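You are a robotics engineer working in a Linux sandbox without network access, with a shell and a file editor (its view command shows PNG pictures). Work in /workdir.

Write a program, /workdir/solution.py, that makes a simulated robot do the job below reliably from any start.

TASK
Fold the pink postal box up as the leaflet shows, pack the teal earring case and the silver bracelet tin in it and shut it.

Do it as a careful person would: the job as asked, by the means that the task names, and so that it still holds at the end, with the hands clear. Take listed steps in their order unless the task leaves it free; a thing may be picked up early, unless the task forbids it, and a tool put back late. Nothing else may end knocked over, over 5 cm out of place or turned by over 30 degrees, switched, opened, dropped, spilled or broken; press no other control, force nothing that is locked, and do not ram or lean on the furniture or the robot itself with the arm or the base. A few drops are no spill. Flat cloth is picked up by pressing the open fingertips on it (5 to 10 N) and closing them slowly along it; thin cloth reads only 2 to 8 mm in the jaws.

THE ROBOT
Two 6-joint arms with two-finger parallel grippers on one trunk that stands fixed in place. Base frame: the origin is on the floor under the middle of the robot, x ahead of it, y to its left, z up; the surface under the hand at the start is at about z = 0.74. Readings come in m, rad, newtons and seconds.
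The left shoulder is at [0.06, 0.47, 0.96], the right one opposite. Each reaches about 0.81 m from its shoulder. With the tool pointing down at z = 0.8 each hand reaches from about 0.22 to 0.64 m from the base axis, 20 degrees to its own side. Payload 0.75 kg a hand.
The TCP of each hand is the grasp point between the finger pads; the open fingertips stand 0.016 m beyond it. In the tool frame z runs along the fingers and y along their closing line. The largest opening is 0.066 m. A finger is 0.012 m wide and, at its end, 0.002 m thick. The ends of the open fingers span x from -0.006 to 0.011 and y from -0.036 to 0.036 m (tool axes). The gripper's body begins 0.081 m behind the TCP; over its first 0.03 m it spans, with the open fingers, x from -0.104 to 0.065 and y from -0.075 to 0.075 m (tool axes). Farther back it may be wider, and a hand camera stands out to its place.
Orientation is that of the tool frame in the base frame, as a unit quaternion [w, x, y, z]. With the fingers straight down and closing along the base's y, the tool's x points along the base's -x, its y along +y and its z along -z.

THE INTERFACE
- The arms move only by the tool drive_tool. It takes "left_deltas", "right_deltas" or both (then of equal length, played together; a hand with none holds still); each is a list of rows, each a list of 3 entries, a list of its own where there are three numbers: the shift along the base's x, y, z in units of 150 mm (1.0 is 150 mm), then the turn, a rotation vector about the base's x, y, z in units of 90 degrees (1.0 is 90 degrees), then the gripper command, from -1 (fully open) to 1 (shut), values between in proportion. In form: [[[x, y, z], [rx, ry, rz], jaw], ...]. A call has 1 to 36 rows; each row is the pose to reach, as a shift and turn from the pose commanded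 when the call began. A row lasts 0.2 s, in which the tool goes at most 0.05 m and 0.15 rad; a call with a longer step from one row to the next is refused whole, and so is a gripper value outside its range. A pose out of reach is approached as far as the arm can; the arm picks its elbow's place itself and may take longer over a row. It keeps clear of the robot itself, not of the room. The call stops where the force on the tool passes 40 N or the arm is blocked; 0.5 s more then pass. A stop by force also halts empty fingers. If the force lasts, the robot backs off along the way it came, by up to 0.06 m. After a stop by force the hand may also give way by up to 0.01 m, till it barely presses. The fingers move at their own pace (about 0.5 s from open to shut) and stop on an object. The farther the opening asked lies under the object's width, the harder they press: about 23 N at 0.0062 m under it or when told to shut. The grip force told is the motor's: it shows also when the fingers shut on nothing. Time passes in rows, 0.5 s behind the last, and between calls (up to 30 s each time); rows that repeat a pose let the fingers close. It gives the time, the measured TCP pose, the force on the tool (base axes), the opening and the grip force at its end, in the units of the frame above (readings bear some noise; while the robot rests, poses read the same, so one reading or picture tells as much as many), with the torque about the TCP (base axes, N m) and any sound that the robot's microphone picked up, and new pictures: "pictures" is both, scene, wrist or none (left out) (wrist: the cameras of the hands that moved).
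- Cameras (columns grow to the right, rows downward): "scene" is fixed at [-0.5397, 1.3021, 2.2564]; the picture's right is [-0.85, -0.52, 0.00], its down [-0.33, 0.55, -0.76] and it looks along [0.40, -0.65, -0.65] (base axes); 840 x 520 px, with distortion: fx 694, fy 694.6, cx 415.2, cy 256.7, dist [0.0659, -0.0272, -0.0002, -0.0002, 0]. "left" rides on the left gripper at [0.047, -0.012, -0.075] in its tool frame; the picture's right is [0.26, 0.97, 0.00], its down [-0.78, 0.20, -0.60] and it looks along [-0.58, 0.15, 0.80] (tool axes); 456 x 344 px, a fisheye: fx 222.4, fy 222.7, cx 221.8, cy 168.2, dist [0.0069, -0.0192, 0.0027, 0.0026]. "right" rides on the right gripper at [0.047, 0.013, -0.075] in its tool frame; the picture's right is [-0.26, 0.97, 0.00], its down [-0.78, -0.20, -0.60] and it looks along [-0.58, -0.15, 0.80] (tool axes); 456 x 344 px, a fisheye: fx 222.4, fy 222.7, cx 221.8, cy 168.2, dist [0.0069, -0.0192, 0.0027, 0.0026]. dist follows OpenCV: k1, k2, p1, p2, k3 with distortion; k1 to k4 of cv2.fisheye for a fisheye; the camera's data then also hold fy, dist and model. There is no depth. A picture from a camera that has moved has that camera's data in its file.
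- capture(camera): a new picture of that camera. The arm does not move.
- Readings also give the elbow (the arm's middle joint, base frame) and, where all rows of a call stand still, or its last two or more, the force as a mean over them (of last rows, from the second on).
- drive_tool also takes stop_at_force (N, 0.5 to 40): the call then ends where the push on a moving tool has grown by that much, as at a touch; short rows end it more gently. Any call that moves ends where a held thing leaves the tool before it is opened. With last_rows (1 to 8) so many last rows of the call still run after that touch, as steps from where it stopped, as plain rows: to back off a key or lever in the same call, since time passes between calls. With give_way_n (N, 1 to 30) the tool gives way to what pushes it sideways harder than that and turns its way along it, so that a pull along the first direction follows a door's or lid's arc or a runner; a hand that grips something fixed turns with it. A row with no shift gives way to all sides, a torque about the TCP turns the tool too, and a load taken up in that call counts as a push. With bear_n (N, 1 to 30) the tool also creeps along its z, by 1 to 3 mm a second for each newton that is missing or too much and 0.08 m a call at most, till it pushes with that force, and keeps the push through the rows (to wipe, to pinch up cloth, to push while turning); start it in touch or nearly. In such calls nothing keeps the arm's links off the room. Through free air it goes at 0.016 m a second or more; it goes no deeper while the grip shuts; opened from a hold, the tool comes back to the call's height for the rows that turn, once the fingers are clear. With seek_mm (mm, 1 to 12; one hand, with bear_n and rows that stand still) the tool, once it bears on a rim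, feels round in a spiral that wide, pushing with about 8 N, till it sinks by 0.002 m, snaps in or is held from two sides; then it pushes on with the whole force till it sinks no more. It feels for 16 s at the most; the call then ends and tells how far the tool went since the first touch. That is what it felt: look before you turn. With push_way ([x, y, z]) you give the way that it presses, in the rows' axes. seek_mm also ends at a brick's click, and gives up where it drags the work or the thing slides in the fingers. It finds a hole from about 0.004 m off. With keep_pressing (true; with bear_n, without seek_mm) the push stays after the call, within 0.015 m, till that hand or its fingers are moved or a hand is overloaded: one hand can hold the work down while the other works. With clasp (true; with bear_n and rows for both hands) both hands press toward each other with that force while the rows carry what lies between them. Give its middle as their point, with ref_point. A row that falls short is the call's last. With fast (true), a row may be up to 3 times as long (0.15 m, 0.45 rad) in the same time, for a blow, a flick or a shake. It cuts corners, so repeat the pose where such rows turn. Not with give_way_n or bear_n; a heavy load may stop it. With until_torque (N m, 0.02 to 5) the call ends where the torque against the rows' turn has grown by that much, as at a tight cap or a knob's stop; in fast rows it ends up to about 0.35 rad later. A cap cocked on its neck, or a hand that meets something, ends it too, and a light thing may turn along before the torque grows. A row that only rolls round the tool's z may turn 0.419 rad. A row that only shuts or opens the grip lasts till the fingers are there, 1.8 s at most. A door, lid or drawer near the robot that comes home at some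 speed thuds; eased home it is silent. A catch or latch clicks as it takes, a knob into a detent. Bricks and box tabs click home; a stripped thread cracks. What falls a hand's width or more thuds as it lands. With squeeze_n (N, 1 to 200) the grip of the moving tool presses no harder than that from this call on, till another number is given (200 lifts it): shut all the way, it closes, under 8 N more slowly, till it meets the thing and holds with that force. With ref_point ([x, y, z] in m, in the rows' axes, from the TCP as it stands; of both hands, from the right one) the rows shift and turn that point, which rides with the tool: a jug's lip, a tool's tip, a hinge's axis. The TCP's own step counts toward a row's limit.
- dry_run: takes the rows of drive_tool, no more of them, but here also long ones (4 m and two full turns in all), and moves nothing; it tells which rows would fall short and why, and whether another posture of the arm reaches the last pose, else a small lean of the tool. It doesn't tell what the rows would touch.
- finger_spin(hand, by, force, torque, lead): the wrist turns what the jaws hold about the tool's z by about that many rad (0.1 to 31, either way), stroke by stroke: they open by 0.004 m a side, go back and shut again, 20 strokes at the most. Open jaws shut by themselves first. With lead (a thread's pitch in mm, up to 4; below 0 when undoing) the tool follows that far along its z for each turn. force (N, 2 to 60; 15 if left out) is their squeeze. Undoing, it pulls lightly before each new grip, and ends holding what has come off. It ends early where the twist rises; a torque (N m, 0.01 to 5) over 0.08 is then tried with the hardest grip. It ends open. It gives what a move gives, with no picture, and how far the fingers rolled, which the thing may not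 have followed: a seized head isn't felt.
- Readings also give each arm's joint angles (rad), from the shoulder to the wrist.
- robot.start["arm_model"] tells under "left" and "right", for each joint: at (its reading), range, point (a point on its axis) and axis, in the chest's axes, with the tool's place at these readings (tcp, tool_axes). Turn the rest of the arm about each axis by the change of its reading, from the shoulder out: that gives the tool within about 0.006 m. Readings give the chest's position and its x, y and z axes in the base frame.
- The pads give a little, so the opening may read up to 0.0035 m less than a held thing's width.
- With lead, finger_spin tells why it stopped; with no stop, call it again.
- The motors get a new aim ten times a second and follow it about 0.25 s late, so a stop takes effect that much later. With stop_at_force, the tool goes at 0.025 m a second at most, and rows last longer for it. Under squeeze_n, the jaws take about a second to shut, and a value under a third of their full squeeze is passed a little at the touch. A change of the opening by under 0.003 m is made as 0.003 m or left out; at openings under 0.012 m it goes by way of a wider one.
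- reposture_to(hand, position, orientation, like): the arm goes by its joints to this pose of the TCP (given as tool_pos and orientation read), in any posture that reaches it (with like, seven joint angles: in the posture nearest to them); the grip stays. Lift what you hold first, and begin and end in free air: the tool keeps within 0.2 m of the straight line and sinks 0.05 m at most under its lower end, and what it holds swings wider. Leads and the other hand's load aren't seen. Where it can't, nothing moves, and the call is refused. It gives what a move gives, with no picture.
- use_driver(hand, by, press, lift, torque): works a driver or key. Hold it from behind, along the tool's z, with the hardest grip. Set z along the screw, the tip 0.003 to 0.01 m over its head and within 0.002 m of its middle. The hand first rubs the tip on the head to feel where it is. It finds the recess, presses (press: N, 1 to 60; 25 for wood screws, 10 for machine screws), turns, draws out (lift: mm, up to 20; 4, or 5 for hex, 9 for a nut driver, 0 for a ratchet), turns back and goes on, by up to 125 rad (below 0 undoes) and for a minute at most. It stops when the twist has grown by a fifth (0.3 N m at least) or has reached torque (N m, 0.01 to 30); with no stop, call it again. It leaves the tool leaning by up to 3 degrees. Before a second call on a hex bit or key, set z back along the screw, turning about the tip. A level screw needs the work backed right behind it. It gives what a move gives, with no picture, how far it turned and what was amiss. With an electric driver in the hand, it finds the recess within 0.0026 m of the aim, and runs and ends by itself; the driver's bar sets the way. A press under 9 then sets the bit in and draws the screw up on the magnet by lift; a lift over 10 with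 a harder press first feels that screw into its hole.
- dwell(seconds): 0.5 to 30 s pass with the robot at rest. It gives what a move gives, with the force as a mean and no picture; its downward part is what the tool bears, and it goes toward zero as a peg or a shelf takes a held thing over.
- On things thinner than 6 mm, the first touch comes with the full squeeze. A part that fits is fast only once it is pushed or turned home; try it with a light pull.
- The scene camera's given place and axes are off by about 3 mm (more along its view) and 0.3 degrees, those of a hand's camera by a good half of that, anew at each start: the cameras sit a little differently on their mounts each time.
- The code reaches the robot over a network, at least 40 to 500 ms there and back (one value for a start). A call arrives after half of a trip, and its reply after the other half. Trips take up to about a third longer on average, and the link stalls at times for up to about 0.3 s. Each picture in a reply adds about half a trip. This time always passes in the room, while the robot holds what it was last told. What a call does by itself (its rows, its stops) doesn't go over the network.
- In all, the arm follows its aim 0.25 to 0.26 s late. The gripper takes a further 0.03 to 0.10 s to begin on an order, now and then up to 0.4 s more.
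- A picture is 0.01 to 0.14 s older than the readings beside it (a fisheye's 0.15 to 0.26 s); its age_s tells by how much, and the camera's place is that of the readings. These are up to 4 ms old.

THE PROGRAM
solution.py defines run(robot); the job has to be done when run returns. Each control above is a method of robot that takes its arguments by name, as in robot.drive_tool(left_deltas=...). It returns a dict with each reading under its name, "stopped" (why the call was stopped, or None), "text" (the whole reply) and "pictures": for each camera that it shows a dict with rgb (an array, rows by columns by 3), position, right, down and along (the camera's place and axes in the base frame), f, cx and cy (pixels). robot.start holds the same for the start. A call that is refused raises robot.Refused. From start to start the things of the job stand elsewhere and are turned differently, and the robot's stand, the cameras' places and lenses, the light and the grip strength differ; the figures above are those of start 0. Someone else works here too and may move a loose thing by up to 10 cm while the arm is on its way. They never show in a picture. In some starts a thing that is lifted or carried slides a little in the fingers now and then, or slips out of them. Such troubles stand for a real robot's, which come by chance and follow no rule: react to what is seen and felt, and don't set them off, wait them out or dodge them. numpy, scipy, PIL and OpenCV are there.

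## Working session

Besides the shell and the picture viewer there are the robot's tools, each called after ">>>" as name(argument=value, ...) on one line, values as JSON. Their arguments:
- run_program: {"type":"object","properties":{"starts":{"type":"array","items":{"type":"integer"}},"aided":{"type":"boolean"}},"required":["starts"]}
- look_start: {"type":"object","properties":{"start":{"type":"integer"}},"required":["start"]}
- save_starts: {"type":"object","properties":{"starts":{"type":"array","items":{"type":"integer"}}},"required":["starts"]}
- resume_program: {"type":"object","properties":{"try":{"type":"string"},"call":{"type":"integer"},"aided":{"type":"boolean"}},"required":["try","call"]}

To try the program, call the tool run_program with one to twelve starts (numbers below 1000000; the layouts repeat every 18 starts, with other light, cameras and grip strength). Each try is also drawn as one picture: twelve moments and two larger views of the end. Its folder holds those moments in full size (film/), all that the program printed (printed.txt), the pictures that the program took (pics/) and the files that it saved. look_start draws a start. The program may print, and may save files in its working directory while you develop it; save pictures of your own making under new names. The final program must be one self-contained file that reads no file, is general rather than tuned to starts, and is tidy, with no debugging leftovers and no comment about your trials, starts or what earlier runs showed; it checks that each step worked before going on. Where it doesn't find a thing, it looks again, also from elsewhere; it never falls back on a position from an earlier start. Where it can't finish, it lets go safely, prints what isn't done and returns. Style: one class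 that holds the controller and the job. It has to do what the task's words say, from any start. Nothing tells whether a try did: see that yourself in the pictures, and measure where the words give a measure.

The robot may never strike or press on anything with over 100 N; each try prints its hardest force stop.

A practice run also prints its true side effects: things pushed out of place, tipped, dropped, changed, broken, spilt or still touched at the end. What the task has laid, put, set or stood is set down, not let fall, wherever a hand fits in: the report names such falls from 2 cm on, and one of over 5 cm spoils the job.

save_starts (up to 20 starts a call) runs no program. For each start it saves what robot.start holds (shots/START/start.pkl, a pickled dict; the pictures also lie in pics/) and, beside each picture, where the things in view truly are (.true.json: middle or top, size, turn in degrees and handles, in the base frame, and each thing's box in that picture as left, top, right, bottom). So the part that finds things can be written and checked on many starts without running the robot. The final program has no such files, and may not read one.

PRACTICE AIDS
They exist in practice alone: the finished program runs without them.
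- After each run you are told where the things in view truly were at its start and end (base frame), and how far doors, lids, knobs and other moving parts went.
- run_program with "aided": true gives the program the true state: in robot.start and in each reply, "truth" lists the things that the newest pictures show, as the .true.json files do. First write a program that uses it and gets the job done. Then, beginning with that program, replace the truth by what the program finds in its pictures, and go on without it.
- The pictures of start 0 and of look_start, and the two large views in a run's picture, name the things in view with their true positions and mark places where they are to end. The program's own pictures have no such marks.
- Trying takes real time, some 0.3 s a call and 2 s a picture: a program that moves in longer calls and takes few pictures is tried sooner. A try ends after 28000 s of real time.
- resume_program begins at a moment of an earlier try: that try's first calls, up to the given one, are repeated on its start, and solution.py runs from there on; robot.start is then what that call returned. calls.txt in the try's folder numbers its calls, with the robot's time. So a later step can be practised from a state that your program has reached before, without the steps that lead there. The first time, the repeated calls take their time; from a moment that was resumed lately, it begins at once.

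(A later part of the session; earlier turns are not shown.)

```bash
cd /workdir; cat src/a_head.py src/b_arm.py
```

```text
"""Fold the pink postal box, pack the earring case and the bracelet tin, and shut it.

Box frame: origin under the middle of the floor, x along the long side, y toward the lid, z up.
"""
from itertools import product

import cv2
import numpy as np
from scipy.ndimage import map_coordinates
from scipy.optimize import least_squares
from scipy.spatial.transform import Rotation

MM = 1e-3
EX, EY, EZ = np.eye(3)
TABLE = .74
CARD = 2.9 * MM

HANDS = ('left', 'right')
OTHER = {'left': 'right', 'right': 'left'}
SIDE = {'left': -1, 'right': 1}
JOINTS = [0, 1, 3, 4, 5, 6]
UPPER, BEND, FORE, HAND = .3059, .1959, .3001, .1997
TIP, OPEN = .016, .066
STIFF = np.array([100, 265, 227, 35, 45, 20.])       # N m / rad
BAND = np.array([4.5, 13, 9.3, 3, 3, 4.5]) * 1e-3    # rad that friction lets a joint trail
PARK = np.array([.25, -.2, 1.9, 0, 1.4, .25])
DOWN = np.diag([-1., 1, -1])

# The hand as balls: x, y, z, radius (mm, tool frame) and the finger that each rides on.
BALLS = np.array(
    [(x, s * y, z, r, s) for s in (1, -1) for x, y, z, r in (
        (4.5, 2, 10, 4), (0, 4, -3, 5), (9, 4, -3, 5), (-6, 9, -20, 8), (13, 9, -20, 8),
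        (-12, 13, -38, 10), (17, 13, -38, 10), (-16, 15, -57, 12), (19, 15, -57, 12))]
    + [(x, y, -94, 21, 0) for x in (-17, 9) for y in (-56, -28, 0, 28, 56)]
    + [(53, 0, -85, 21, 0), (-85, 0, -120, 33, 0), (-48, 0, -128, 20, 0),
       (-3, 0, -132, 38, 0), (0, 0, -168, 38, 0), (0, 0, -200, 44, 0)], float) * [MM, MM, MM, MM, 1]

# Panels of the blank (mm): parent, a point of the crease, the way out from it, and the outline.
PANELS = {
    'floor': (None, (0, -61.5), (0, 1), [(-86.5, -61.5), (86.5, -61.5), (86.5, 61.5), (-86.5, 61.5)]),
    'front': ('floor', (0, -61.5), (0, -1), [(86.5, -61.5), (-86.5, -61.5), (-86.5, -119.4), (86.5, -119.4)]),
    'top': ('front', (0, -119.4), (0, -1), [(83.5, -119.4), (-83.5, -119.4), (-83.5, -126.3), (83.5, -126.3)]),
    'inner': ('top', (0, -126.3), (0, -1), [(83.5, -126.3), (-83.5, -126.3), (-82, -182.5), (82, -182.5)]),
    'back': ('floor', (0, 61.5), (0, 1), [(-86.5, 61.5), (86.5, 61.5), (86.5, 119.5), (-86.5, 119.5)]),
    'lid': ('back', (0, 119.5), (0, 1), [(-82.3, 119.5), (82.3, 119.5), (82.3, 232.8), (-82.3, 232.8)]),
    'flap': ('lid', (0, 232.8), (0, 1), [(-78, 232.8), (78, 232.8), (66, 283), (-66, 283)]),
    **{name + mark: (parent + mark * (parent == 'side'), (s * x, y), (s * u, v), [(s * a, b) for a, b in outline][::s])
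       for s, mark in ((1, '+'), (-1, '-')) for name, parent, (x, y), (u, v), outline in (
           ('side', 'floor', (86.5, 0), (1, 0), [(86.5, -58.2), (144.5, -58.2), (144.5, 58.2), (86.5, 58.2)]),
           ('front ear', 'side', (116, -58.2), (0, -1), [(143, -58.2), (89, -58.2), (89, -117), (134, -117), (143, -103)]),
           ('back ear', 'side', (116, 58.2), (0, 1), [(89, 58.2), (143, 58.2), (143, 103), (134, 117), (89, 117)]),
           ('wing', 'lid', (82.3, 176.5), (1, 0),
            [(82.3, 125), (86, 126), (100, 134), (115, 151), (126, 174), (131, 195), (131, 210), (82.3, 229)]))}}
FLOOR_BACK = [(x, y, (y - 25) ** 2 / 400) for x in (-20, 0, 20) for y in (15, 25, 35)]


class Stuck(Exception):
    """The job cannot go on."""


def unit(v):
    return np.asarray(v, float) / np.linalg.norm(v, axis=-1, keepdims=True)


def rot(v):
    v = np.asarray(v, float)
    return cv2.Rodrigues(v)[0] if v.ndim == 1 else Rotation.from_rotvec(v).as_matrix()


def turn(axis, degrees):
    return rot(np.multiply.outer(np.radians(degrees), axis))


def pose(p=(0, 0, 0), R=np.eye(3)):
    T = np.zeros(np.broadcast_shapes(np.shape(p)[:-1], np.shape(R)[:-2]) + (4, 4))
    T[..., :3, :3], T[..., :3, 3], T[..., 3, 3] = R, p, 1
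    return T


def inv(T):
    return pose(-T[:3, :3].T @ T[:3, 3], T[:3, :3].T)


def apply(T, P):
    return np.asarray(P) @ T[:3, :3].T + T[:3, 3]


def nudge(x):
    return pose(x[:3], rot(x[3:]))


def gap(A, B):
    return np.r_[A[:3, 3] - B[:3, 3], Rotation.from_matrix(A[:3, :3] @ B[:3, :3].T).as_rotvec()]


def shifted(T, d):
    return pose(T[:3, 3] + d[:3], rot(d[3:]) @ T[:3, :3])


def raised(T, height):
    return pose(T[..., :3, 3] + EZ * height, T[..., :3, :3])


def flat_pose(x, y, yaw):
    return pose((x, y, TABLE), rot(EZ * yaw))


def heading(T):
    return np.arctan2(T[1, 0], T[0, 0])


def by_tip(P, R, y=0.):
    """Tool pose that has the lower corner of the fingertip at tool y on the point P."""
    x = (4.5 - 5.5 * np.tanh(8 * R[..., 2, 0])) * MM
    return pose(P - R[..., 0] * x[..., None] - R[..., 1] * np.asarray(y)[..., None] - R[..., 2] * TIP, R)


def crease(name):
    """Frame of a panel in the flat blank: x out from its crease, y along it."""
    _, point, out, _ = PANELS[name]
    u = np.r_[out, 0.]
    return pose(np.r_[np.array(point) * MM, CARD / 2], np.column_stack([u, np.cross(EZ, u), EZ]))


CREASES = {name: crease(name) for name in PANELS}
OUTLINES = {name: apply(inv(CREASES[name]), np.c_[np.array(p[3]) * MM, np.zeros(len(p[3]))])[:, :2]
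            for name, p in PANELS.items()}
LINKS = {name: inv(CREASES[p[0]]) @ CREASES[name] for name, p in PANELS.items() if p[0]}


def panel_frames(angles):
    """Frames of all panels in the box frame, for fold angles in degrees."""
    frames = {'floor': CREASES['floor']}
    for name, link in LINKS.items():
        frames[name] = frames[PANELS[name][0]] @ link @ pose(R=rot(-EY * np.radians(angles.get(name, 0))))
    return frames


def box_distance(P, low, high):
    """Signed distance from points to a block that is square to the axes."""
    d = np.maximum(low - P, P - high)
    return np.sqrt((np.maximum(d, 0) ** 2).sum(-1)) + np.minimum(d.max(-1), 0)


def project(pic, T, P):
    Q = (np.asarray(P) - T[:3, 3]) @ T[:3, :3]
    k = pic['dist']
    if pic['model'] == 'fisheye':
        r = np.hypot(Q[..., 0], Q[..., 1]) + 1e-12
        a = np.arctan2(r, Q[..., 2])
        b = np.minimum(a * a, 2.5)
        s = a * (1 + b * (k[0] + b * (k[1] + b * (k[2] + b * k[3])))) / r
    else:
        z = np.maximum(Q[..., 2], 1e-3)
        b = np.minimum((Q[..., 0] ** 2 + Q[..., 1] ** 2) / z ** 2, 1.5)
        s = (1 + b * (k[0] + b * (k[1] + b * k[4]))) / z
    return np.stack([pic['f'] * Q[..., 0] * s + pic['cx'], pic['fy'] * Q[..., 1] * s + pic['cy']], -1)


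def camera_pose(pic):
    u, _, v = np.linalg.svd(np.column_stack([pic['right'], pic['down'], pic['along']]))
    return pose(pic['position'], u @ v)


class Stroke:
    """The family of hand poses that work across one crease; 'pick' narrows it down to one."""

    def __init__(self, frame, stations, ramps, leans=range(-45, 46, 15)):
        self.frame, self.pick, self.offset, self.ramp = frame, slice(None), np.zeros(2), 0.
        self.grid = np.array(list(product(stations, ramps, leans, (1, -1))), float)
        station, ramp, lean, _ = self.grid.T
        self.costs = ((ramp - ramps[0]) / 12) ** 2 + (lean / 45) ** 2 + ((station - np.mean(stations)) / 80) ** 2

    @property
    def y(self):
        return self.grid[self.pick, 3] * OPEN / 2

    def at(self, out, up, ramp=None, width=OPEN / MM, push=(0, 0), finger=1, station=0., depth=0.):
        """Way with the tip of the outer (1) or inner (-1) finger at a place, in mm from the crease."""
        place, own, lean, flip = self.grid[self.pick].T
        R = turn(EY, own + (self.ramp if ramp is None else ramp)) @ turn(EZ, -90 * flip) @ DOWN @ turn(EY, -lean * flip)
        P = np.stack(np.broadcast_arrays(out + self.offset[0], place + station, up + self.offset[1]), -1) + depth * R[..., 2]
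        T = self.frame @ by_tip(P * MM, R, finger * flip * width * MM / 2)
        return T, width * MM, self.frame[:3, :3] @ (push[0], 0, push[1])

    def arc(self, angle, radius, inward=0., along=0., pivot=0., lower=0.):
        """Way on a circle round the crease, with a push toward the crease and along the circle."""
        c, s = np.cos(np.radians(angle)), np.sin(np.radians(angle))
        return self.at(pivot + radius * c, radius * s - lower, push=(-inward * c - along * s, -inward * s + along * c))


class BoxPacker:
    def __init__(self, robot):
        self.robot, self.now = robot, robot.start
        chest, model = np.array(self.now['chest position']), robot.start['arm_model']
        self.shoulder = {h: chest + model[h]['point'][1] for h in HANDS}
        self.limits = np.array(model['right']['range'])[JOINTS]
        self.mount = {h: inv(self.reading(h)) @ camera_pose(self.now['pictures'][h]) for h in HANDS}
        self.cmd = {h: self.reading(h) for h in HANDS}       # pose last sent to the robot
        self.aim = {h: self.joints(h) for h in HANDS}        # joint angles that it was meant to give
        self.width = {h: OPEN for h in HANDS}
        self.push = {h: np.zeros(3) for h in HANDS}
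        self.bias = {h: np.zeros(6) for h in HANDS}
        self.lag = {h: np.zeros(6) for h in HANDS}
        self.calib = {h: np.zeros(20) for h in HANDS}        # joint offsets, sag, arm's foot, camera's seat
        self.held = {h: None for h in HANDS}                 # where a hand holds the box down
        self.views, self.blocks = [], []
        self.box, self.angles = None, {name: 0. for name in LINKS}

    # ---------------------------------------------------------------- kinematics

    def call(self, name, **args):
        reply = getattr(self.robot, name)(**args)
        if 'left_tool_pos' in reply:
            self.now = reply
        return reply

    def reading(self, h):
        q = self.now[h + '_orientation']
        return pose(self.now[h + '_tool_pos'], Rotation.from_quat([*q[1:], q[0]]).as_matrix())

    def joints(self, h):
        return np.array(self.now[h + '_joint angles'])[JOINTS]

    def fk(self, h, q):
        s = SIDE[h]
        Rz = rot(EZ * s * q[0])
        a, b = q[1] + BEND, q[1] + q[2]
        wrist = Rz @ [UPPER * np.sin(a) + FORE * np.sin(b), 0, UPPER * np.cos(a) + FORE * np.cos(b)]
        R = Rz @ rot(EY * b) @ rot(EZ * s * q[3]) @ rot(EY * q[4]) @ rot(EZ * s * q[5])
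        return pose(self.shoulder[h] + wrist + HAND * R[:, 2], R)

    def ik(self, h, T):
        """Joint angles for an array of poses; the elbow stops at straight where they are too far."""
        w = T[..., :3, 3] - HAND * T[..., :3, 2] - self.shoulder[h]
        c = np.clip(((w * w).sum(-1) - UPPER ** 2 - FORE ** 2) / (2 * UPPER * FORE), -1, 1)
        elbow = np.arccos(c)
        a = np.arctan2(np.hypot(w[..., 0], w[..., 1]), w[..., 2]) - np.arctan2(FORE * np.sin(elbow), UPPER + FORE * c)
        yaw = np.arctan2(w[..., 1], w[..., 0])
        cy, sy, cb, sb = np.cos(yaw), np.sin(yaw), np.cos(a + elbow), np.sin(a + elbow)
        forearm = np.stack([cy * cb, sy * cb, -sb, -sy, cy, 0 * cy, cy * sb, sy * sb, cb], -1)
        W = forearm.reshape(yaw.shape + (3, 3)) @ T[..., :3, :3]
        s = SIDE[h]
        return np.stack([s * yaw, a - BEND, elbow + BEND, s * np.arctan2(W[..., 1, 2], W[..., 0, 2]),
                         np.arccos(np.clip(W[..., 2, 2], -1, 1)), s * np.arctan2(W[..., 2, 1], -W[..., 2, 0])], -1)

    def jacobian(self, h, q):
        """Motion of the fingertips per joint, a row each."""
        tip = apply(self.fk(h, q), EZ * TIP)
        return np.array([apply(self.fk(h, q + 1e-4 * e), EZ * TIP) - tip for e in np.eye(6)]) / 1e-4

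    def true_pose(self, h, q, c=None):
        c = self.calib[h] if c is None else c
        reach = UPPER * np.sin(q[1] + BEND) + FORE * np.sin(q[1] + q[2])
        sag = np.array([0, c[6] * (reach - .5), c[7] * (np.sin(q[1] + q[2]) - .8), 0, 0, 0])
        S = pose(self.shoulder[h])
        return S @ nudge(c[8:14]) @ inv(S) @ self.fk(h, q + c[:6] + sag)

    def tool(self, h):
        """Where the tool truly is now."""
        q = self.joints(h)
        return shifted(self.true_pose(h, q), gap(self.reading(h), self.fk(h, q)))

    def solve(self, h, T):
        """Joint readings at which the tool truly is at T."""
        q = self.ik(h, T)
        for _ in range(2):
            q = self.ik(h, shifted(T, gap(self.fk(h, q), self.true_pose(h, q))))
        return q

    @staticmethod
    def sag(q):
        """The command beyond q that bears the arm's weight."""
        b = q[1] + q[2]
        hand = np.sin(b) * np.cos(q[4]) + np.cos(b) * np.sin(q[4]) * np.cos(q[3])
        shoulder = .042 * UPPER * np.sin(q[1] + BEND) + .0135 * np.sin(b) + .004 * hand
        return -np.array([0, shoulder, .0095 * np.sin(b) + .002 * hand, 0, .004 * hand, 0])

    # ---------------------------------------------------------------- motion

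    def rows_for(self, h, steps):
        """Commands that lead through steps of (joints, opening, push) in spite of sag and friction."""
        rows, last = [], self.cmd[h]
        for i, (q, width, push) in enumerate(steps):
            step = q - self.aim[h]
            share = np.clip(np.abs(step) / .002, 0, 1)
            self.lag[h] = self.lag[h] * (1 - share) + share * np.sign(step) * BAND
            resting = i == len(steps) - 1 and i > 1 and steps[i - 2][0] is q
            load = self.jacobian(h, q) @ push / STIFF if push.any() else 0
            T = self.fk(h, q + self.lag[h] * (not resting) + self.sag(q) + self.bias[h] + load)
            d = gap(T, last)
            n = int(max(np.linalg.norm(d[:3]) / .049, np.linalg.norm(d[3:]) / .147)) + 1
            rows += [(shifted(last, d * j / n), width) for j in range(1, n + 1)]
            last, self.aim[h], self.push[h] = T, q, push
        return rows

    def play(self, tracks, **options):
        """Drive one or both arms through their steps."""
        tracks = {h: self.rows_for(h, steps) for h, steps in tracks.items()}
        n = max(map(len, tracks.values()))
        for i in range(0, n, 36):
            args = dict(options)
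            if i + 36 < n:
                args.pop('pictures', None)
            for h, rows in tracks.items():
                part = (rows + rows[-1:] * n)[i:min(i + 36, n)]
                deltas = [(gap(T, self.cmd[h]), width) for T, width in part]
                args[h + '_deltas'] = [[(d[:3] / .15).tolist(), (d[3:] / (np.pi / 2)).tolist(),
                                        float(np.clip(1 - 2 * width / OPEN, -1, 1))] for d, width in deltas]
                self.cmd[h], self.width[h] = part[-1]
            reply = self.call('drive_tool', **args)
            if reply['stopped'] or 'short' in reply['text']:
                print('STOP', reply['stopped'], [l for l in reply['text'].split('\n') if 'short' in l])
                for h in tracks:
                    self.cmd[h], self.aim[h], self.lag[h] = self.reading(h), self.joints(h), np.zeros(6)
                    self.push[h] = np.zeros(3)
                break
        return reply

    def line(self, h, ways, speed):
        """Steps along straight lines through ways of (true pose, opening, push)."""
        steps, last = [], (self.true_pose(h, self.aim[h]), self.width[h], self.push[h])
        for T, width, push in ways:
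            d = gap(T, last[0])
            n = int(max(np.linalg.norm(d[:3]) / (speed * .2), np.linalg.norm(d[3:]) / min(.12, speed * 2),
                        abs(width - last[1]) / (speed * .4))) + 1
            for t in np.arange(1, n + 1) / n:
                steps.append((self.solve(h, shifted(last[0], d * t)), last[1] + t * (width - last[1]),
                              last[2] + t * (push - last[2])))
            last = T, width, push
        return steps

    def follow(self, h, ways, speed=.08, rest=2, **options):
        steps = self.line(h, ways, speed)
        return self.play({h: steps + steps[-1:] * rest}, **options)

    def move(self, h, T, speed=.08, width=None, push=(0, 0, 0), **options):
        return self.follow(h, [(T, self.width[h] if width is None else width, np.array(push, float))], speed, **options)

    def swing(self, h, postures, width=None):
        """Steps through postures by the joints."""
        qs = [self.aim[h]]
        for q in postures:
            q0 = qs[-1]
            n = int((np.abs(q - q0) / [.12, .12, .12, .14, .14, .2]).max()) + 2
            qs += [q0 + (q - q0) * (1 - np.cos(np.pi * i / n)) / 2 for i in range(1, n + 1)]
        steps = [(q, self.width[h] if width is None else width, np.zeros(3)) for q in qs[1:]]
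        return steps + steps[-1:] * 2

    def sync(self, h, q):
        """Go to a posture by the robot's own means, which also makes the commanded pose known."""
        T = self.fk(h, q + self.sag(q))
        x = Rotation.from_matrix(T[:3, :3]).as_quat()
        self.cmd[h], self.aim[h], self.lag[h], self.bias[h] = T, q, np.zeros(6), np.zeros(6)
        self.call('reposture_to', hand=h, position=T[:3, 3].tolist(), orientation=[x[3], *x[:3]],
                  like=np.insert(q, 2, 0).tolist())

    def settle(self, h, tol=1 * MM, tries=2):
        """In free air: correct what the arm is still off its aim."""
        q = self.aim[h]
        for _ in range(tries):
            if np.linalg.norm(gap(self.fk(h, q), self.reading(h))[:3]) < tol:
                break
            at = self.ik(h, self.reading(h))
            self.bias[h] = np.clip(self.bias[h] + (q - at) * np.abs(self.lag[h] / BAND), -.02, .02)
            self.aim[h] = at
            self.play({h: [(q, self.width[h], np.zeros(3))] * 3})
```

```bash
cd /workdir; cat src/c_plan.py
```

```text
    # ---------------------------------------------------------------- planning

    def balls(self, h, T, width):
        """Middles and radii of the balls that stand for hand and forearm at an array of poses."""
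        local = BALLS[:, :3] + np.multiply.outer(np.asarray(width) / 2, BALLS[:, 4:] * EY)
        hand = local @ np.swapaxes(T[..., :3, :3], -1, -2) + T[..., None, :3, 3]
        q = self.ik(h, T)
        yaw, a = SIDE[h] * q[..., 0], q[..., 1] + BEND
        elbow = self.shoulder[h] + UPPER * np.stack([np.cos(yaw) * np.sin(a), np.sin(yaw) * np.sin(a), np.cos(a)], -1)
        wrist = hand[..., -1:, :]
        forearm = wrist + np.array([[.18], [.36], [.55]]) * (elbow[..., None, :] - wrist)
        return np.concatenate([hand, forearm], -2), np.r_[BALLS[:, 3], .04, .04, .04]

    def room_clearance(self, P, r):
        """Least distance of the balls from the robot's platform and the things that stand about."""
        d = box_distance(P, np.array([-1, -.62, .785]), np.array([.18, .62, .835])) - .012
        for T, low, high in self.blocks:
            d = np.minimum(d, box_distance(apply(inv(T), P), low, high))
        return (d - r).min(-1)

    def card_clearance(self, P, r, angles):
        d = P[..., 2] - TABLE - CARD
        for name, frame in panel_frames(angles).items():
            if frame[2, 2] < .999 or frame[2, 3] > CARD:
                low, high = np.r_[OUTLINES[name].min(0), -CARD / 2], np.r_[OUTLINES[name].max(0), CARD / 2]
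                d = np.minimum(d, box_distance(apply(inv(self.box @ frame), P), low, high))
        return (d - r).min(-1)

    def posture_cost(self, q):
        """Zero for easy postures; grows toward full stretch, a straight wrist and the joints' ends."""
        room = np.minimum(q - self.limits[:, 0], self.limits[:, 1] - q).min(-1)
        return (np.maximum(0, .95 - q[..., 2]) / .3) ** 4 + (np.maximum(0, .7 - q[..., 4]) / .2) ** 4 \
            + (np.maximum(0, .35 - room) / .15) ** 4

    def judge(self, h, T, widths, states, touching):
        """Cost of each of N paths of K poses. Balls nearer to the tip than 'touching' may meet the card."""
        q = self.ik(h, T)
        cost = self.posture_cost(q).max(1) + 100 * (np.abs(np.diff(q, axis=1)) > 2).any((1, 2))
        keep = np.flatnonzero(cost < 20)
        P, r = self.balls(h, T[keep], widths)
        far = np.r_[BALLS[:, 2] < TIP - touching, [True] * 3]
        card = np.min([self.card_clearance(P[:, k, far], r[far], a) for k, a in enumerate(states)], 0)
        room = self.room_clearance(P, r).min(1)
        cost[keep] += (np.maximum(0, .006 - card) / .005) ** 2 + (np.maximum(0, .02 - room) / .01) ** 2
        return cost

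    @staticmethod
    def apart(A, ra, B, rb):
        """Least distances between each of the sets of balls A and each of B."""
        B, rb = B.reshape(-1, 3), np.tile(rb, len(B))
        out = []
        for a in A:
            d2 = (a * a).sum(1)[:, None] + (B * B).sum(1) - 2 * a @ B.T
            out.append((np.sqrt(np.maximum(d2, 0)) - ra[:, None]).min(0) - rb)
        return np.array(out)

    def crowding(self, h, T, widths, g, U, width):
        """Cost of hand h's N paths against hand g's M poses."""
        (A, ra), (B, rb) = self.balls(h, T, widths), self.balls(g, U, width)
        A, ra = A.reshape(len(A), -1, 3), np.tile(ra, A.shape[1])
        d = self.apart(np.float32(A), np.float32(ra), np.float32(B), np.float32(rb)).reshape(len(A), len(B), -1).min(2)
        return (np.maximum(0, .035 - d) / .01) ** 2

    def holds(self, h, panel, spots):
        """Ways to press the shut fingers on a panel at spots (x, y in mm, cost), in the box frame."""
        toward = apply(inv(self.box), self.shoulder[h])
        grid = np.array(list(product(range(len(spots)), (10, 22, 34, 44, 54), range(-60, 61, 20), range(0, 360, 45))))
        spot = np.array(spots, float)[grid[:, 0]]
        P = np.c_[spot[:, :2] * MM, np.full(len(spot), CARD)]
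        away = np.degrees(np.arctan2(P[:, 1] - toward[1], P[:, 0] - toward[0]))
        R = turn(EZ, away + grid[:, 2]) @ turn(-EY, grid[:, 1]) @ DOWN @ turn(EZ, grid[:, 3])
        T, cost = by_tip(P, R), spot[:, 2] + (grid[:, 1] / 55) ** 2 + (grid[:, 2] / 120) ** 2
        if self.held[h] and self.held[h][0] == panel:
            at = apply(self.held[h][1], EZ * TIP)[:2] / MM
            near = np.argmin(np.linalg.norm(spot[:, :2] - at, axis=1))
            if np.linalg.norm(spot[near, :2] - at) < 15:
                return np.r_[T, [self.held[h][1]]], np.r_[cost, spot[near, 2] - .5]
        return T, cost

    def choose(self, paths, costs, widths, states, touching, panel=None, spots=None, stroke=None, hands=HANDS):
        """The best of the paths (box frame), its hand, and a hold for the other hand."""
        best = (np.inf,)
        for h in hands:
            cost = costs + self.judge(h, self.box @ paths, widths, states, touching)
            top = np.argsort(cost)[:60]
            if cost[top[0]] >= min(best[0], 20):
                continue
            if spots is None:
                best = cost[top[0]], h, top[0], None
                continue
            g = OTHER[h]
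            U, hold_cost = self.holds(g, panel, spots)
            hold_cost = hold_cost + self.judge(g, self.box @ np.stack([U, raised(U, .04)], 1), np.zeros(2), states[:1] * 2, .012)
            fair = np.argsort(hold_cost)[:700]
            fair = np.r_[fair[:40], fair[40::6]]
            W = np.repeat(self.box @ U[fair, None], len(states), 1)
            hold_cost = hold_cost[fair] + self.judge(g, W, np.zeros(len(states)), states, .012)
            total = cost[top, None] + hold_cost + self.crowding(h, self.box @ paths[top], widths, g, W[:, 0], 0)
            askew = apply(inv(stroke.frame), U[fair, :3, 3] + TIP * U[fair, :3, 2])[:, 1] / MM - stroke.grid[top, :1]
            total += (askew / 35) ** 2 * (len(set(stroke.grid[:, 0])) > 1)
            i, j = np.unravel_index(np.argmin(total), total.shape)
            if total[i, j] < best[0]:
                best = total[i, j], h, top[i], (panel, U[fair[j]])
        self.planned = best
        if best[0] > 20:
            raise Stuck('no way for the hands to get at the box')
        return best[1:]

    def travel(self, h, T, width=None, **options):
        """Go through free air to the true pose T, round the box and the other arm."""
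        self.let_go(h)
        goal, here = self.solve(h, T), self.aim[h]
        widest = max(self.width[h], width or 0)
        B, rb = self.balls(OTHER[h], self.true_pose(OTHER[h], self.aim[OTHER[h]]), self.width[OTHER[h]])

        def drawn(q, up, back):
            A = self.fk(h, q)
            return self.ik(h, pose(A[:3, 3] + EZ * up + back * unit((self.shoulder[h] - A[:3, 3]) * [1, 1, 0]), A[:3, :3]))

        best = (np.inf,)
        for extra, via in enumerate(([], [drawn(here, .06, .03), drawn(goal, .06, .03)],
                                     [drawn(here, .1, .12), drawn(goal, .1, .12)],
                                     [drawn(here, .1, .03), PARK, drawn(goal, .1, .03)])):
            steps = self.swing(h, via + [goal], width)
            qs = np.array([step[0] for step in steps])
            P, r = self.balls(h, np.array([self.true_pose(h, q) for q in qs]), widest)
            d = np.min([self.room_clearance(P, r), self.card_clearance(P, r, self.angles),
                        self.apart(P, r, B[None], rb).min(1) - .01], 0)
            cost = .2 * extra + (max(0, min(.025, d[0], d[-1]) - d.min()) / .008) ** 2 + 10 * (qs[:, 4].min() < .35)
            if cost < best[0]:
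                best = cost, steps
        return self.play({h: best[1]}, **options)

    def let_go(self, h):
        if self.held[h]:
            self.held[h] = None
            T = self.true_pose(h, self.aim[h])
            self.follow(h, [(raised(T, up), 0., np.zeros(3)) for up in (.002, .012, .08)], rest=0)

    def park(self, h):
        if np.abs(self.aim[h] - PARK).max() > .1:
            self.travel(h, self.true_pose(h, PARK))

    def hold(self, h, hold, force):
        """Press the box on the table with the shut fingers."""
        if self.held[h] and np.allclose(self.held[h][1], hold[1]):
            if force > 1 - self.push[h][2]:
                self.play({h: [(self.aim[h], 0., -force * EZ)] * 3})
            return
        T = self.box @ hold[1]
        self.make_room(OTHER[h], h, np.array([T, raised(T, .08)]), np.zeros(2))
        self.travel(h, raised(T, .08), 0.)
        self.move(h, raised(T, .008))
        self.settle(h, 2 * MM)
        self.move(h, T, .03, rest=1)
        self.move(h, T, push=-force * EZ, rest=3)
        self.held[h] = hold

    def make_room(self, g, h, path, widths):
        """Take hand g away if it stands in the way of hand h's path."""
        if self.crowding(h, path[None], widths, g, self.true_pose(g, self.aim[g])[None], self.width[g])[0, 0] > .3:
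            self.park(g)
```

```bash
cd /workdir; cat src/d_fold.py; cat dev/dev2.py; cat solution.py
```

```text
    # ---------------------------------------------------------------- folding

    def run_stroke(self, h, ways, speed=.06, rest=2):
        """Follow ways of (pose, opening, push) that are given in the box frame."""
        return self.follow(h, [(self.box @ T, width, self.box[:3, :3] @ push) for T, width, push in ways], speed, rest)

    def begin(self, name, stroke, marks, states, touching, panel, spots, force=22):
        """Choose hands and pose for a stroke, hold the box, and bring the free hand over its first mark."""
        ways = [mark() for mark in marks]
        states = [{**self.angles, **state} for state in states]
        h, i, hold = self.choose(np.stack([way[0] for way in ways], 1), stroke.costs, np.array([way[1] for way in ways]),
                                 states, touching, panel, spots, stroke)
        self.note(name, h, stroke.grid[i], hold)
        stroke.pick = i
        self.hold(OTHER[h], hold, force)
        T, width, _ = marks[0]()
        self.travel(h, self.box @ raised(T, .07), width)
        self.look(h)
        return h

    def tip(self, h, stroke):
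        """Where the working fingertip is, in mm out from the stroke's crease and up."""
        T = inv(self.box @ stroke.frame) @ self.tool(h)
        return (T[:3, 3] - by_tip(np.zeros(3), T[:3, :3], stroke.y)[:3, 3])[::2] / MM

    def lift_edge(self, h, stroke, pivot, length, peak):
        """Slide a fingertip off the edge of flat card, push on that edge and take it up by friction."""
        edge = pivot + length
        stroke.offset = np.zeros(2)
        self.run_stroke(h, [stroke.at(edge - 8, 12)])
        self.settle(h)
        self.run_stroke(h, [stroke.at(edge - 8, 1.5), stroke.at(edge - 8, 0, push=(0, -10))], .03, 3)
        top = self.tip(h, stroke)[1]
        for out in np.arange(edge, edge + 16, 2.):
            self.run_stroke(h, [stroke.at(out, top - 1.5, push=(2, -10))], .02, 1)
            level = self.tip(h, stroke)[1]
            if level < top - 1.6:
                break
        stroke.offset[1] = level + 1.5
        down = 4
        for _ in range(3):
            self.run_stroke(h, [stroke.at(edge, -1.5, push=(-7, -down))], .01, 3)
            out, up = self.tip(h, stroke)
            self.show('push', h, stroke.y)
            if up < level + .7 and out < edge + 3:
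                break
            down += 3 if up > level + .7 else -3
        stroke.offset[0] = np.clip(out + 1 - edge, -4, 4)
        self.run_stroke(h, [stroke.at(edge, -1.5, push=(-7, 0))]
                        + [stroke.arc(a, length, 7 + a / 25, 0, pivot, 1.5) for a in np.linspace(4, peak, 9)], .04, 0)
        self.show('lift', h, stroke.y)
        self.run_stroke(h, [stroke.arc(peak, length + 20, pivot=pivot), stroke.arc(20, length + 24, pivot=pivot)])
        self.look(h)
        self.show('free', h, stroke.y)

    def fold_flap(self, names, stations, panel, spots, peak, press):
        """Fold a flap that lies on the table over so far that it springs back to upright."""
        frame = CREASES[names[0]].copy()
        frame[:3, 3] = np.mean([CREASES[name][:3, 3] for name in names], 0)
        length = (OUTLINES[names[-1]][:, 0].max() + np.linalg.norm((CREASES[names[-1]] - frame)[:3, 3])) / MM
        stroke = Stroke(frame, stations, (10, 17, 3))
        angles = (0, 45, 90, (90 + peak) / 2, peak)
        h = self.begin(names[0], stroke, [lambda a=a: stroke.arc(a, length - 12 * (a > 0)) for a in angles],
                       [{name: a / len(names) for name in names} for a in angles], .08, panel, spots)
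        for _ in range(4):
            if sum(self.angles[name] for name in names) < 10:
                self.lift_edge(h, stroke, 0, length, 50 + 10 * (len(names) - 1))
        self.run_stroke(h, [stroke.at(length + 12, 3)])
        self.run_stroke(h, [stroke.at(length - 4, 3), stroke.at(length - 14, 10), stroke.arc(30, length - 16)], .04, 0)
        self.show('in', h, stroke.y)
        over = [stroke.arc(a, length - 12) for a in np.linspace(50, peak, 8)]
        for _ in range(2 if press else 1):
            self.run_stroke(h, over + [stroke.arc(peak, length - 12, along=press)], .08, 8)
            self.show('over', h, stroke.y)
            self.run_stroke(h, over[::-1], .12, 0)
        self.run_stroke(h, [stroke.arc(50, length + 20), stroke.arc(70, length + 60)], .1)
        self.look(h)
        self.show('done', h, stroke.y)

    def carry(self, wall, target):
        """Take the box by a wall that stands and slide it to another place."""
        stroke = Stroke(CREASES[wall], (-30, 0, 30), (0, 10, -10))
        out = 35 / np.tan(np.radians(self.angles[wall]))
        move = inv(self.box) @ target

        def grip(up=0., width=40.):
            return stroke.at(out, 42 + up, width=width, finger=0, depth=16)

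        paths = np.stack([grip(50)[0], grip()[0], move @ grip()[0], move @ grip(50)[0]], 1)
        h, i, _ = self.choose(paths, stroke.costs, np.full(4, .04), [self.angles] * 2, .06)
        stroke.pick = i
        self.note('carry', h, stroke.grid[i], None)
        self.park(OTHER[h])
        self.travel(h, self.box @ grip(50)[0], .04)
        self.look(h)
        self.run_stroke(h, [grip()])
        self.settle(h)
        self.run_stroke(h, [grip(0, 0)], .1, 4)
        self.box = target
        self.run_stroke(h, [grip(2, 0)])
        self.settle(h)
        self.run_stroke(h, [grip(2), grip(60)], .1)
        self.look(h)
        self.show('moved', h)

    def fold_ear(self, name, peak=162):
        """Grip an ear from above and turn it about its crease till it lies on its side wall."""
        side = PANELS[name][0]
        stroke = Stroke(panel_frames({side: 85})[name], (0,), (0,), (-24, -16, -8, 0, 8, 16))
        up = np.sign(stroke.frame[2, 1])

        def grip(angle, width=0., height=0.):
            _, _, lean, flip = stroke.grid[stroke.pick].T
            R = turn(EZ, up * lean) @ turn(EX, 90 * up) @ turn(EZ, 90 + 90 * flip)
            T = pose(np.array([34, up * (8 + height), 0]) * MM - R @ np.array([4.5 * MM, 0, TIP]), R)
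            return stroke.frame @ pose(R=turn(-EY, angle)) @ T, width * MM, np.zeros(3)

        start = self.angles[name]
        marks = np.linspace(start, peak, 6)
        h = self.begin(name, stroke, [lambda a=a: grip(a, 30 * (a == start)) for a in marks],
                       [{name: a, side: 85} for a in marks], .06,
                       'floor', [(x, y, 0) for x in (-50, -25, 0, 25, 50) for y in (-30, 0, 30)], 16)
        self.run_stroke(h, [grip(start, 36, 30), grip(start, 36)], .1)
        self.settle(h, 2 * MM)
        self.run_stroke(h, [grip(start)], .1, 4)
        self.show('grip', h)
        over = [grip(a) for a in np.linspace(start, peak, 12)]
        self.run_stroke(h, over[:7], .1, 0)
        self.show('half', h)
        for _ in range(2):
            self.run_stroke(h, over[7:], .1, 10)
            self.show('over', h)
            self.run_stroke(h, over[:6:-1], .1, 0)
        self.run_stroke(h, [grip(95), grip(95, 20), grip(95, 20, 60)], .1)
        self.look(h)
        self.show('done', h)

    def raise_front(self):
        """Grip the standing inner wall and pull the front wall up by it."""
        stroke = Stroke(CREASES['front'], (-15, 0, 15), (0, 8, -8))

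        def grip(front, width=0., up=0.):
            return stroke.at(58 * np.cos(np.radians(front)) + 2, 58 * np.sin(np.radians(front)) + 55 + up,
                             width=width, finger=0, depth=16)

        h = self.begin('front', stroke, [lambda: grip(0, OPEN / MM), lambda: grip(45), lambda: grip(88)],
                       [{'front': a, 'top': 90 - a, 'inner': 0} for a in (0, 45, 88)], .06, 'floor', FLOOR_BACK)
        self.run_stroke(h, [grip(0, OPEN / MM)], .1)
        self.run_stroke(h, [grip(0)], .1, 4)
        self.show('grip', h)
        self.run_stroke(h, [grip(a, 0, -a / 30) for a in np.linspace(0, 97, 9)], .06, 4)
        self.show('up', h)
        self.run_stroke(h, [grip(75), grip(60), grip(50)], .08, 0)
        self.run_stroke(h, [grip(50, 20), grip(50, 20, 40)], .1)
        self.look(h)
        self.show('done', h)

    def lock_front(self):
        """Push the front wall upright, roll the inner wall over the ears and pinch its tabs into their slots."""
        stroke = Stroke(CREASES['front'], (-15, 0, 15), (0,))

        roll = [(115, 30, 45, 56), (52, 29, 45, 58), (42, 31, 45, 52), (33, 36, 45, 46), (18, 45, 40, 44), (0, 47, 30, 44),
                (0, 47, 15, 46), (0, 38, 4, 46), (1, 26, 0, 38), (1, 20, 0, 20)]
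        marks = [lambda p=p: stroke.at(*p) for p in roll[:1] + roll[1::2]]
        states = [{}] + [{'front': f, 'top': t, 'inner': i} for f, t, i in ((55, 70, 6), (60, 80, 6), (90, 70, 6), (90, 90, 30), (90, 90, 75))]
        h = self.begin('lock', stroke, marks, states, .085, 'floor', FLOOR_BACK)
        for p in roll:
            self.run_stroke(h, [stroke.at(*p)], .05, 1)
            self.show('roll', h, stroke.y)
        self.run_stroke(h, [stroke.at(-3.4, 20, 0, 0)], .05, 5)
        self.show('pinch', h)
        self.run_stroke(h, [stroke.at(14, 20, 0, 35), stroke.at(14, 110, 0, 35)], .08)
        self.look(h)
        self.show('done', h)

import sys, pickle, os, glob, time
SRC=''.join(open(f).read() for f in sorted(glob.glob('/workdir/src/[a-y]_*.py')))
open('/workdir/dev/_all.py','w').write(SRC)
exec(compile(SRC,'/workdir/dev/_all.py','exec'))
sys.path.insert(0,'/workdir/dev')
np.set_printoptions(suppress=True,precision=3,linewidth=200)
NAMES={'back wall':'back','front wall':'front','left side':'side-','right side':'side+','wall top':'top','inner wall':'inner','left back ear':'back ear-','right back ear':'back ear+','left front ear':'front ear-','right front ear':'front ear+','lid':'lid','lid flap':'flap','left lid wing':'wing-','right lid wing':'wing+'}
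AB={'back ear-':'eB-','back ear+':'eB+','front ear-':'eF-','front ear+':'eF+','side-':'s-','side+':'s+','wing-':'w-','wing+':'w+'}
class Dev(BoxPacker):
    def __init__(s,robot):
        s.log=[('start',{},robot.start,None)]; s.ncall=0; s.states={}
        if robot.start.get('t',1)==0: super().__init__(robot)
        else: s.robot=robot; s.now=robot.start
        s.T={}; s.tang={}; s.upd(robot.start)
    def upd(s,r):
        if r.get('truth'):
            s.seen={}
            for t in r['truth']:
                n=t['name'].replace('pink postal box','').strip(); s.T[n]=t
                if n in NAMES: s.tang[NAMES[n]]=t['now']; s.seen[NAMES[n]]=t
            if len(s.seen)>=3: s.tpose=s.fitbox()
    def fitbox(s):
        F=panel_frames(s.tang); A=np.array([F[n][:3,3] for n in s.seen]); B=np.array([t['pivot'] for t in s.seen.values()])
        a,b=A.mean(0),B.mean(0); A=A-a; B=B-b
        yaw=np.arctan2((A[:,0]*B[:,1]-A[:,1]*B[:,0]).sum(),(A[:,:2]*B[:,:2]).sum())
        p=b-rot(EZ*yaw)@a
        return flat_pose(p[0],p[1],yaw)
    def call(s,name,**k):
        r=super().call(name,**k); s.ncall+=1; s.upd(r)
        for l in r.get('text','').split('\n'):
            if l and not l.startswith(('left_','right_','chest','t:','left joints','right joints')) and name!='capture': print('   >>',s.ncall,l[:150])
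        s.log.append((name,k,r,dict(tool={h:s.tool(h) for h in HANDS},q={h:s.joints(h) for h in HANDS},box=s.box,tpose=s.tpose,tang=dict(s.tang),angles=dict(s.angles),calib={h:s.calib[h].copy() for h in HANDS},n=s.ncall)))
        s.states[s.ncall]=pickle.dumps({k:v for k,v in s.__dict__.items() if k not in('robot','log','states','now','views')})
        return r
    def back(s,run,call):
        f=glob.glob(f'/workdir/runs/{run:03d}_*')[0]
        s.__dict__.update(pickle.loads(pickle.load(open(f+'/states.pkl','rb'))[call])); s.views=[]
    def snap(s,name):
        st={k:v for k,v in s.__dict__.items() if k not in('robot','log','states')}
        pickle.dump(st,open(f'snap_{name}.pkl','wb')); print('SNAP',name,'call',s.ncall,os.getcwd()[-12:])
    def restore(s,run,name):
        s.__dict__.update(pickle.load(open(f'/workdir/runs/{run}/snap_{name}.pkl','rb')))
    def dump(s): pickle.dump((s.log,s.mount),open('log.pkl','wb')); pickle.dump(s.states,open('states.pkl','wb'))
    def note(s,name,h,par,hold):
        print('PLAN',name,h,par,'cost %.1f'%s.planned[0],'' if hold is None else f'hold {(apply(hold[1],EZ*TIP)[:2]*1000).round()} z{hold[1][:3,2].round(1)}')
    quiet=False
    def show(s,label,h=None,y=0,cam=None):
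        if s.quiet: return
        for c in (cam or h or 'scene').split(): s.call('capture',camera=c)
        d=inv(s.box)@s.tpose; b=s.T.get('',{})
        txt=f"{label:6s}#{s.ncall} box {d[0,3]*1000:.0f},{d[1,3]*1000:.0f},{np.degrees(heading(d)):.1f}"+(f" t{b['tilt']}" if b.get('tilt') else '')+' '+' '.join(f'{AB.get(k,k)}={v:.0f}' for k,v in s.tang.items() if abs(v-s.shown.get(k,0))>.8)
        s.shown.update({k:v for k,v in s.tang.items() if abs(v-s.shown.get(k,0))>.8})
        if h:
            T=inv(s.tpose)@s.tool(h); x=(4.5-5.5*np.tanh(8*T[2,0]))*MM
            txt+=f" | {h[0]} {(apply(T,[x,y,TIP])*1000).round(1)} F{(s.box[:3,:3].T@s.now[h+'_contact_force']).round(0)} w{s.now[h+'_grip_width']*1000:.0f}"
        snd=[l for l in s.now['text'].split('\n') if 'sound' in l or 'heard' in l or 'click' in l]
        print(txt,*snd)
    shown={}
    def hear(s): pass
    def look(s,h):
        s.call('capture',camera=h); s.box=s.tpose; s.angles.update(s.tang)
    def look_poses(s,h):
        c=s.box[:3,3]; d=c-s.shoulder[h]; az=np.arctan2(d[1],d[0]); out=[]
        for yaw,tilt,roll,dist in ((-.9,.3,.35,.15),(0,.1,0,.14),(.9,.3,-.35,.15),(.3,.7,-.3,.13),(0,.4,0,.2),(-.3,.7,.3,.13)):
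            for back in np.arange(0,.3,.02):
                R=rot(EZ*az)@rot(-EY*tilt)@rot(EX*roll)@DOWN@rot(EZ*yaw)
                T=pose(c-unit(R@[-.35,0,1])*dist-rot(EZ*az)@EX*back,R)
                T[2,3]=max(T[2,3],.85)
                q=s.ik(h,T)
                if q[2]>.7: out.append(q); break
        return out
    def add_view(s,h,pic):
        import fit0
        q=s.joints(h); T0=s.tool(h)@s.mount[h]@nudge(s.calib[h][14:])
        T,n,e,(m,nn,ok,_,rr,seg)=fit0.fit(pic,s.box,T0)
        S,N,_=fit0.samples(); P=apply(s.box,np.c_[S,np.full(len(S),.003)])[ok]
        J=np.column_stack([((project(pic,T@nudge(x*1e-5),P)-project(pic,T,P))*nn[ok]).sum(1)/1e-5 for x in np.eye(6)])
        cov=np.linalg.inv(J.T@J/1.5**2+np.eye(6))+np.diag([.0007]*3+[.002]*3)**2
        s.views.append((h,q,inv(s.box)@T,np.linalg.inv(np.linalg.cholesky(cov))))
    def calibrate(s):
        pri=np.r_[.02,.02,.02,.04,.04,.04,.02,.02,[.002]*3,[.005]*3,[.0012]*3,[.003]*3]
        for h in HANDS:
            V=[v for v in s.views if v[0]==h]
            def errs(c):
                out=[]
                for _,q,C,W in V: out.append(W@gap(inv(s.box@C)@s.true_pose(h,q,c)@s.mount[h]@nudge(c[14:]),np.eye(4)))
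                return np.concatenate(out)
            r=least_squares(lambda c:np.r_[errs(c),c/pri],s.calib[h],x_scale=pri,loss='soft_l1',f_scale=2); s.calib[h]=r.x
            print(h,'offs',np.degrees(r.x[:6]).round(2),'rms',np.sqrt(np.mean(errs(r.x)**2)).round(2))
    def setup(s):
        b=s.T['']; s.box=flat_pose(b['centre'][0],b['centre'][1],np.radians(b['yaw'])); s.tpose=s.box
        for h in HANDS: s.sync(h,PARK)
        s.look('left')
        for h in HANDS:
            for q in s.look_poses(h):
                r=s.play({h:s.swing(h,[q])},pictures='wrist'); s.add_view(h,r['pictures'][h])
            s.play({h:s.swing(h,[PARK])})
        s.calibrate()
def main(robot,f):
    s=Dev(robot)
    try: f(s)
    finally: s.dump()
import sys; sys.path.insert(0,'/workdir/dev')
from dev2 import *
def job(s):
    s.back(32,285)
    s.raise_front(); s.lock_front()
def run(robot): main(robot,job)
```

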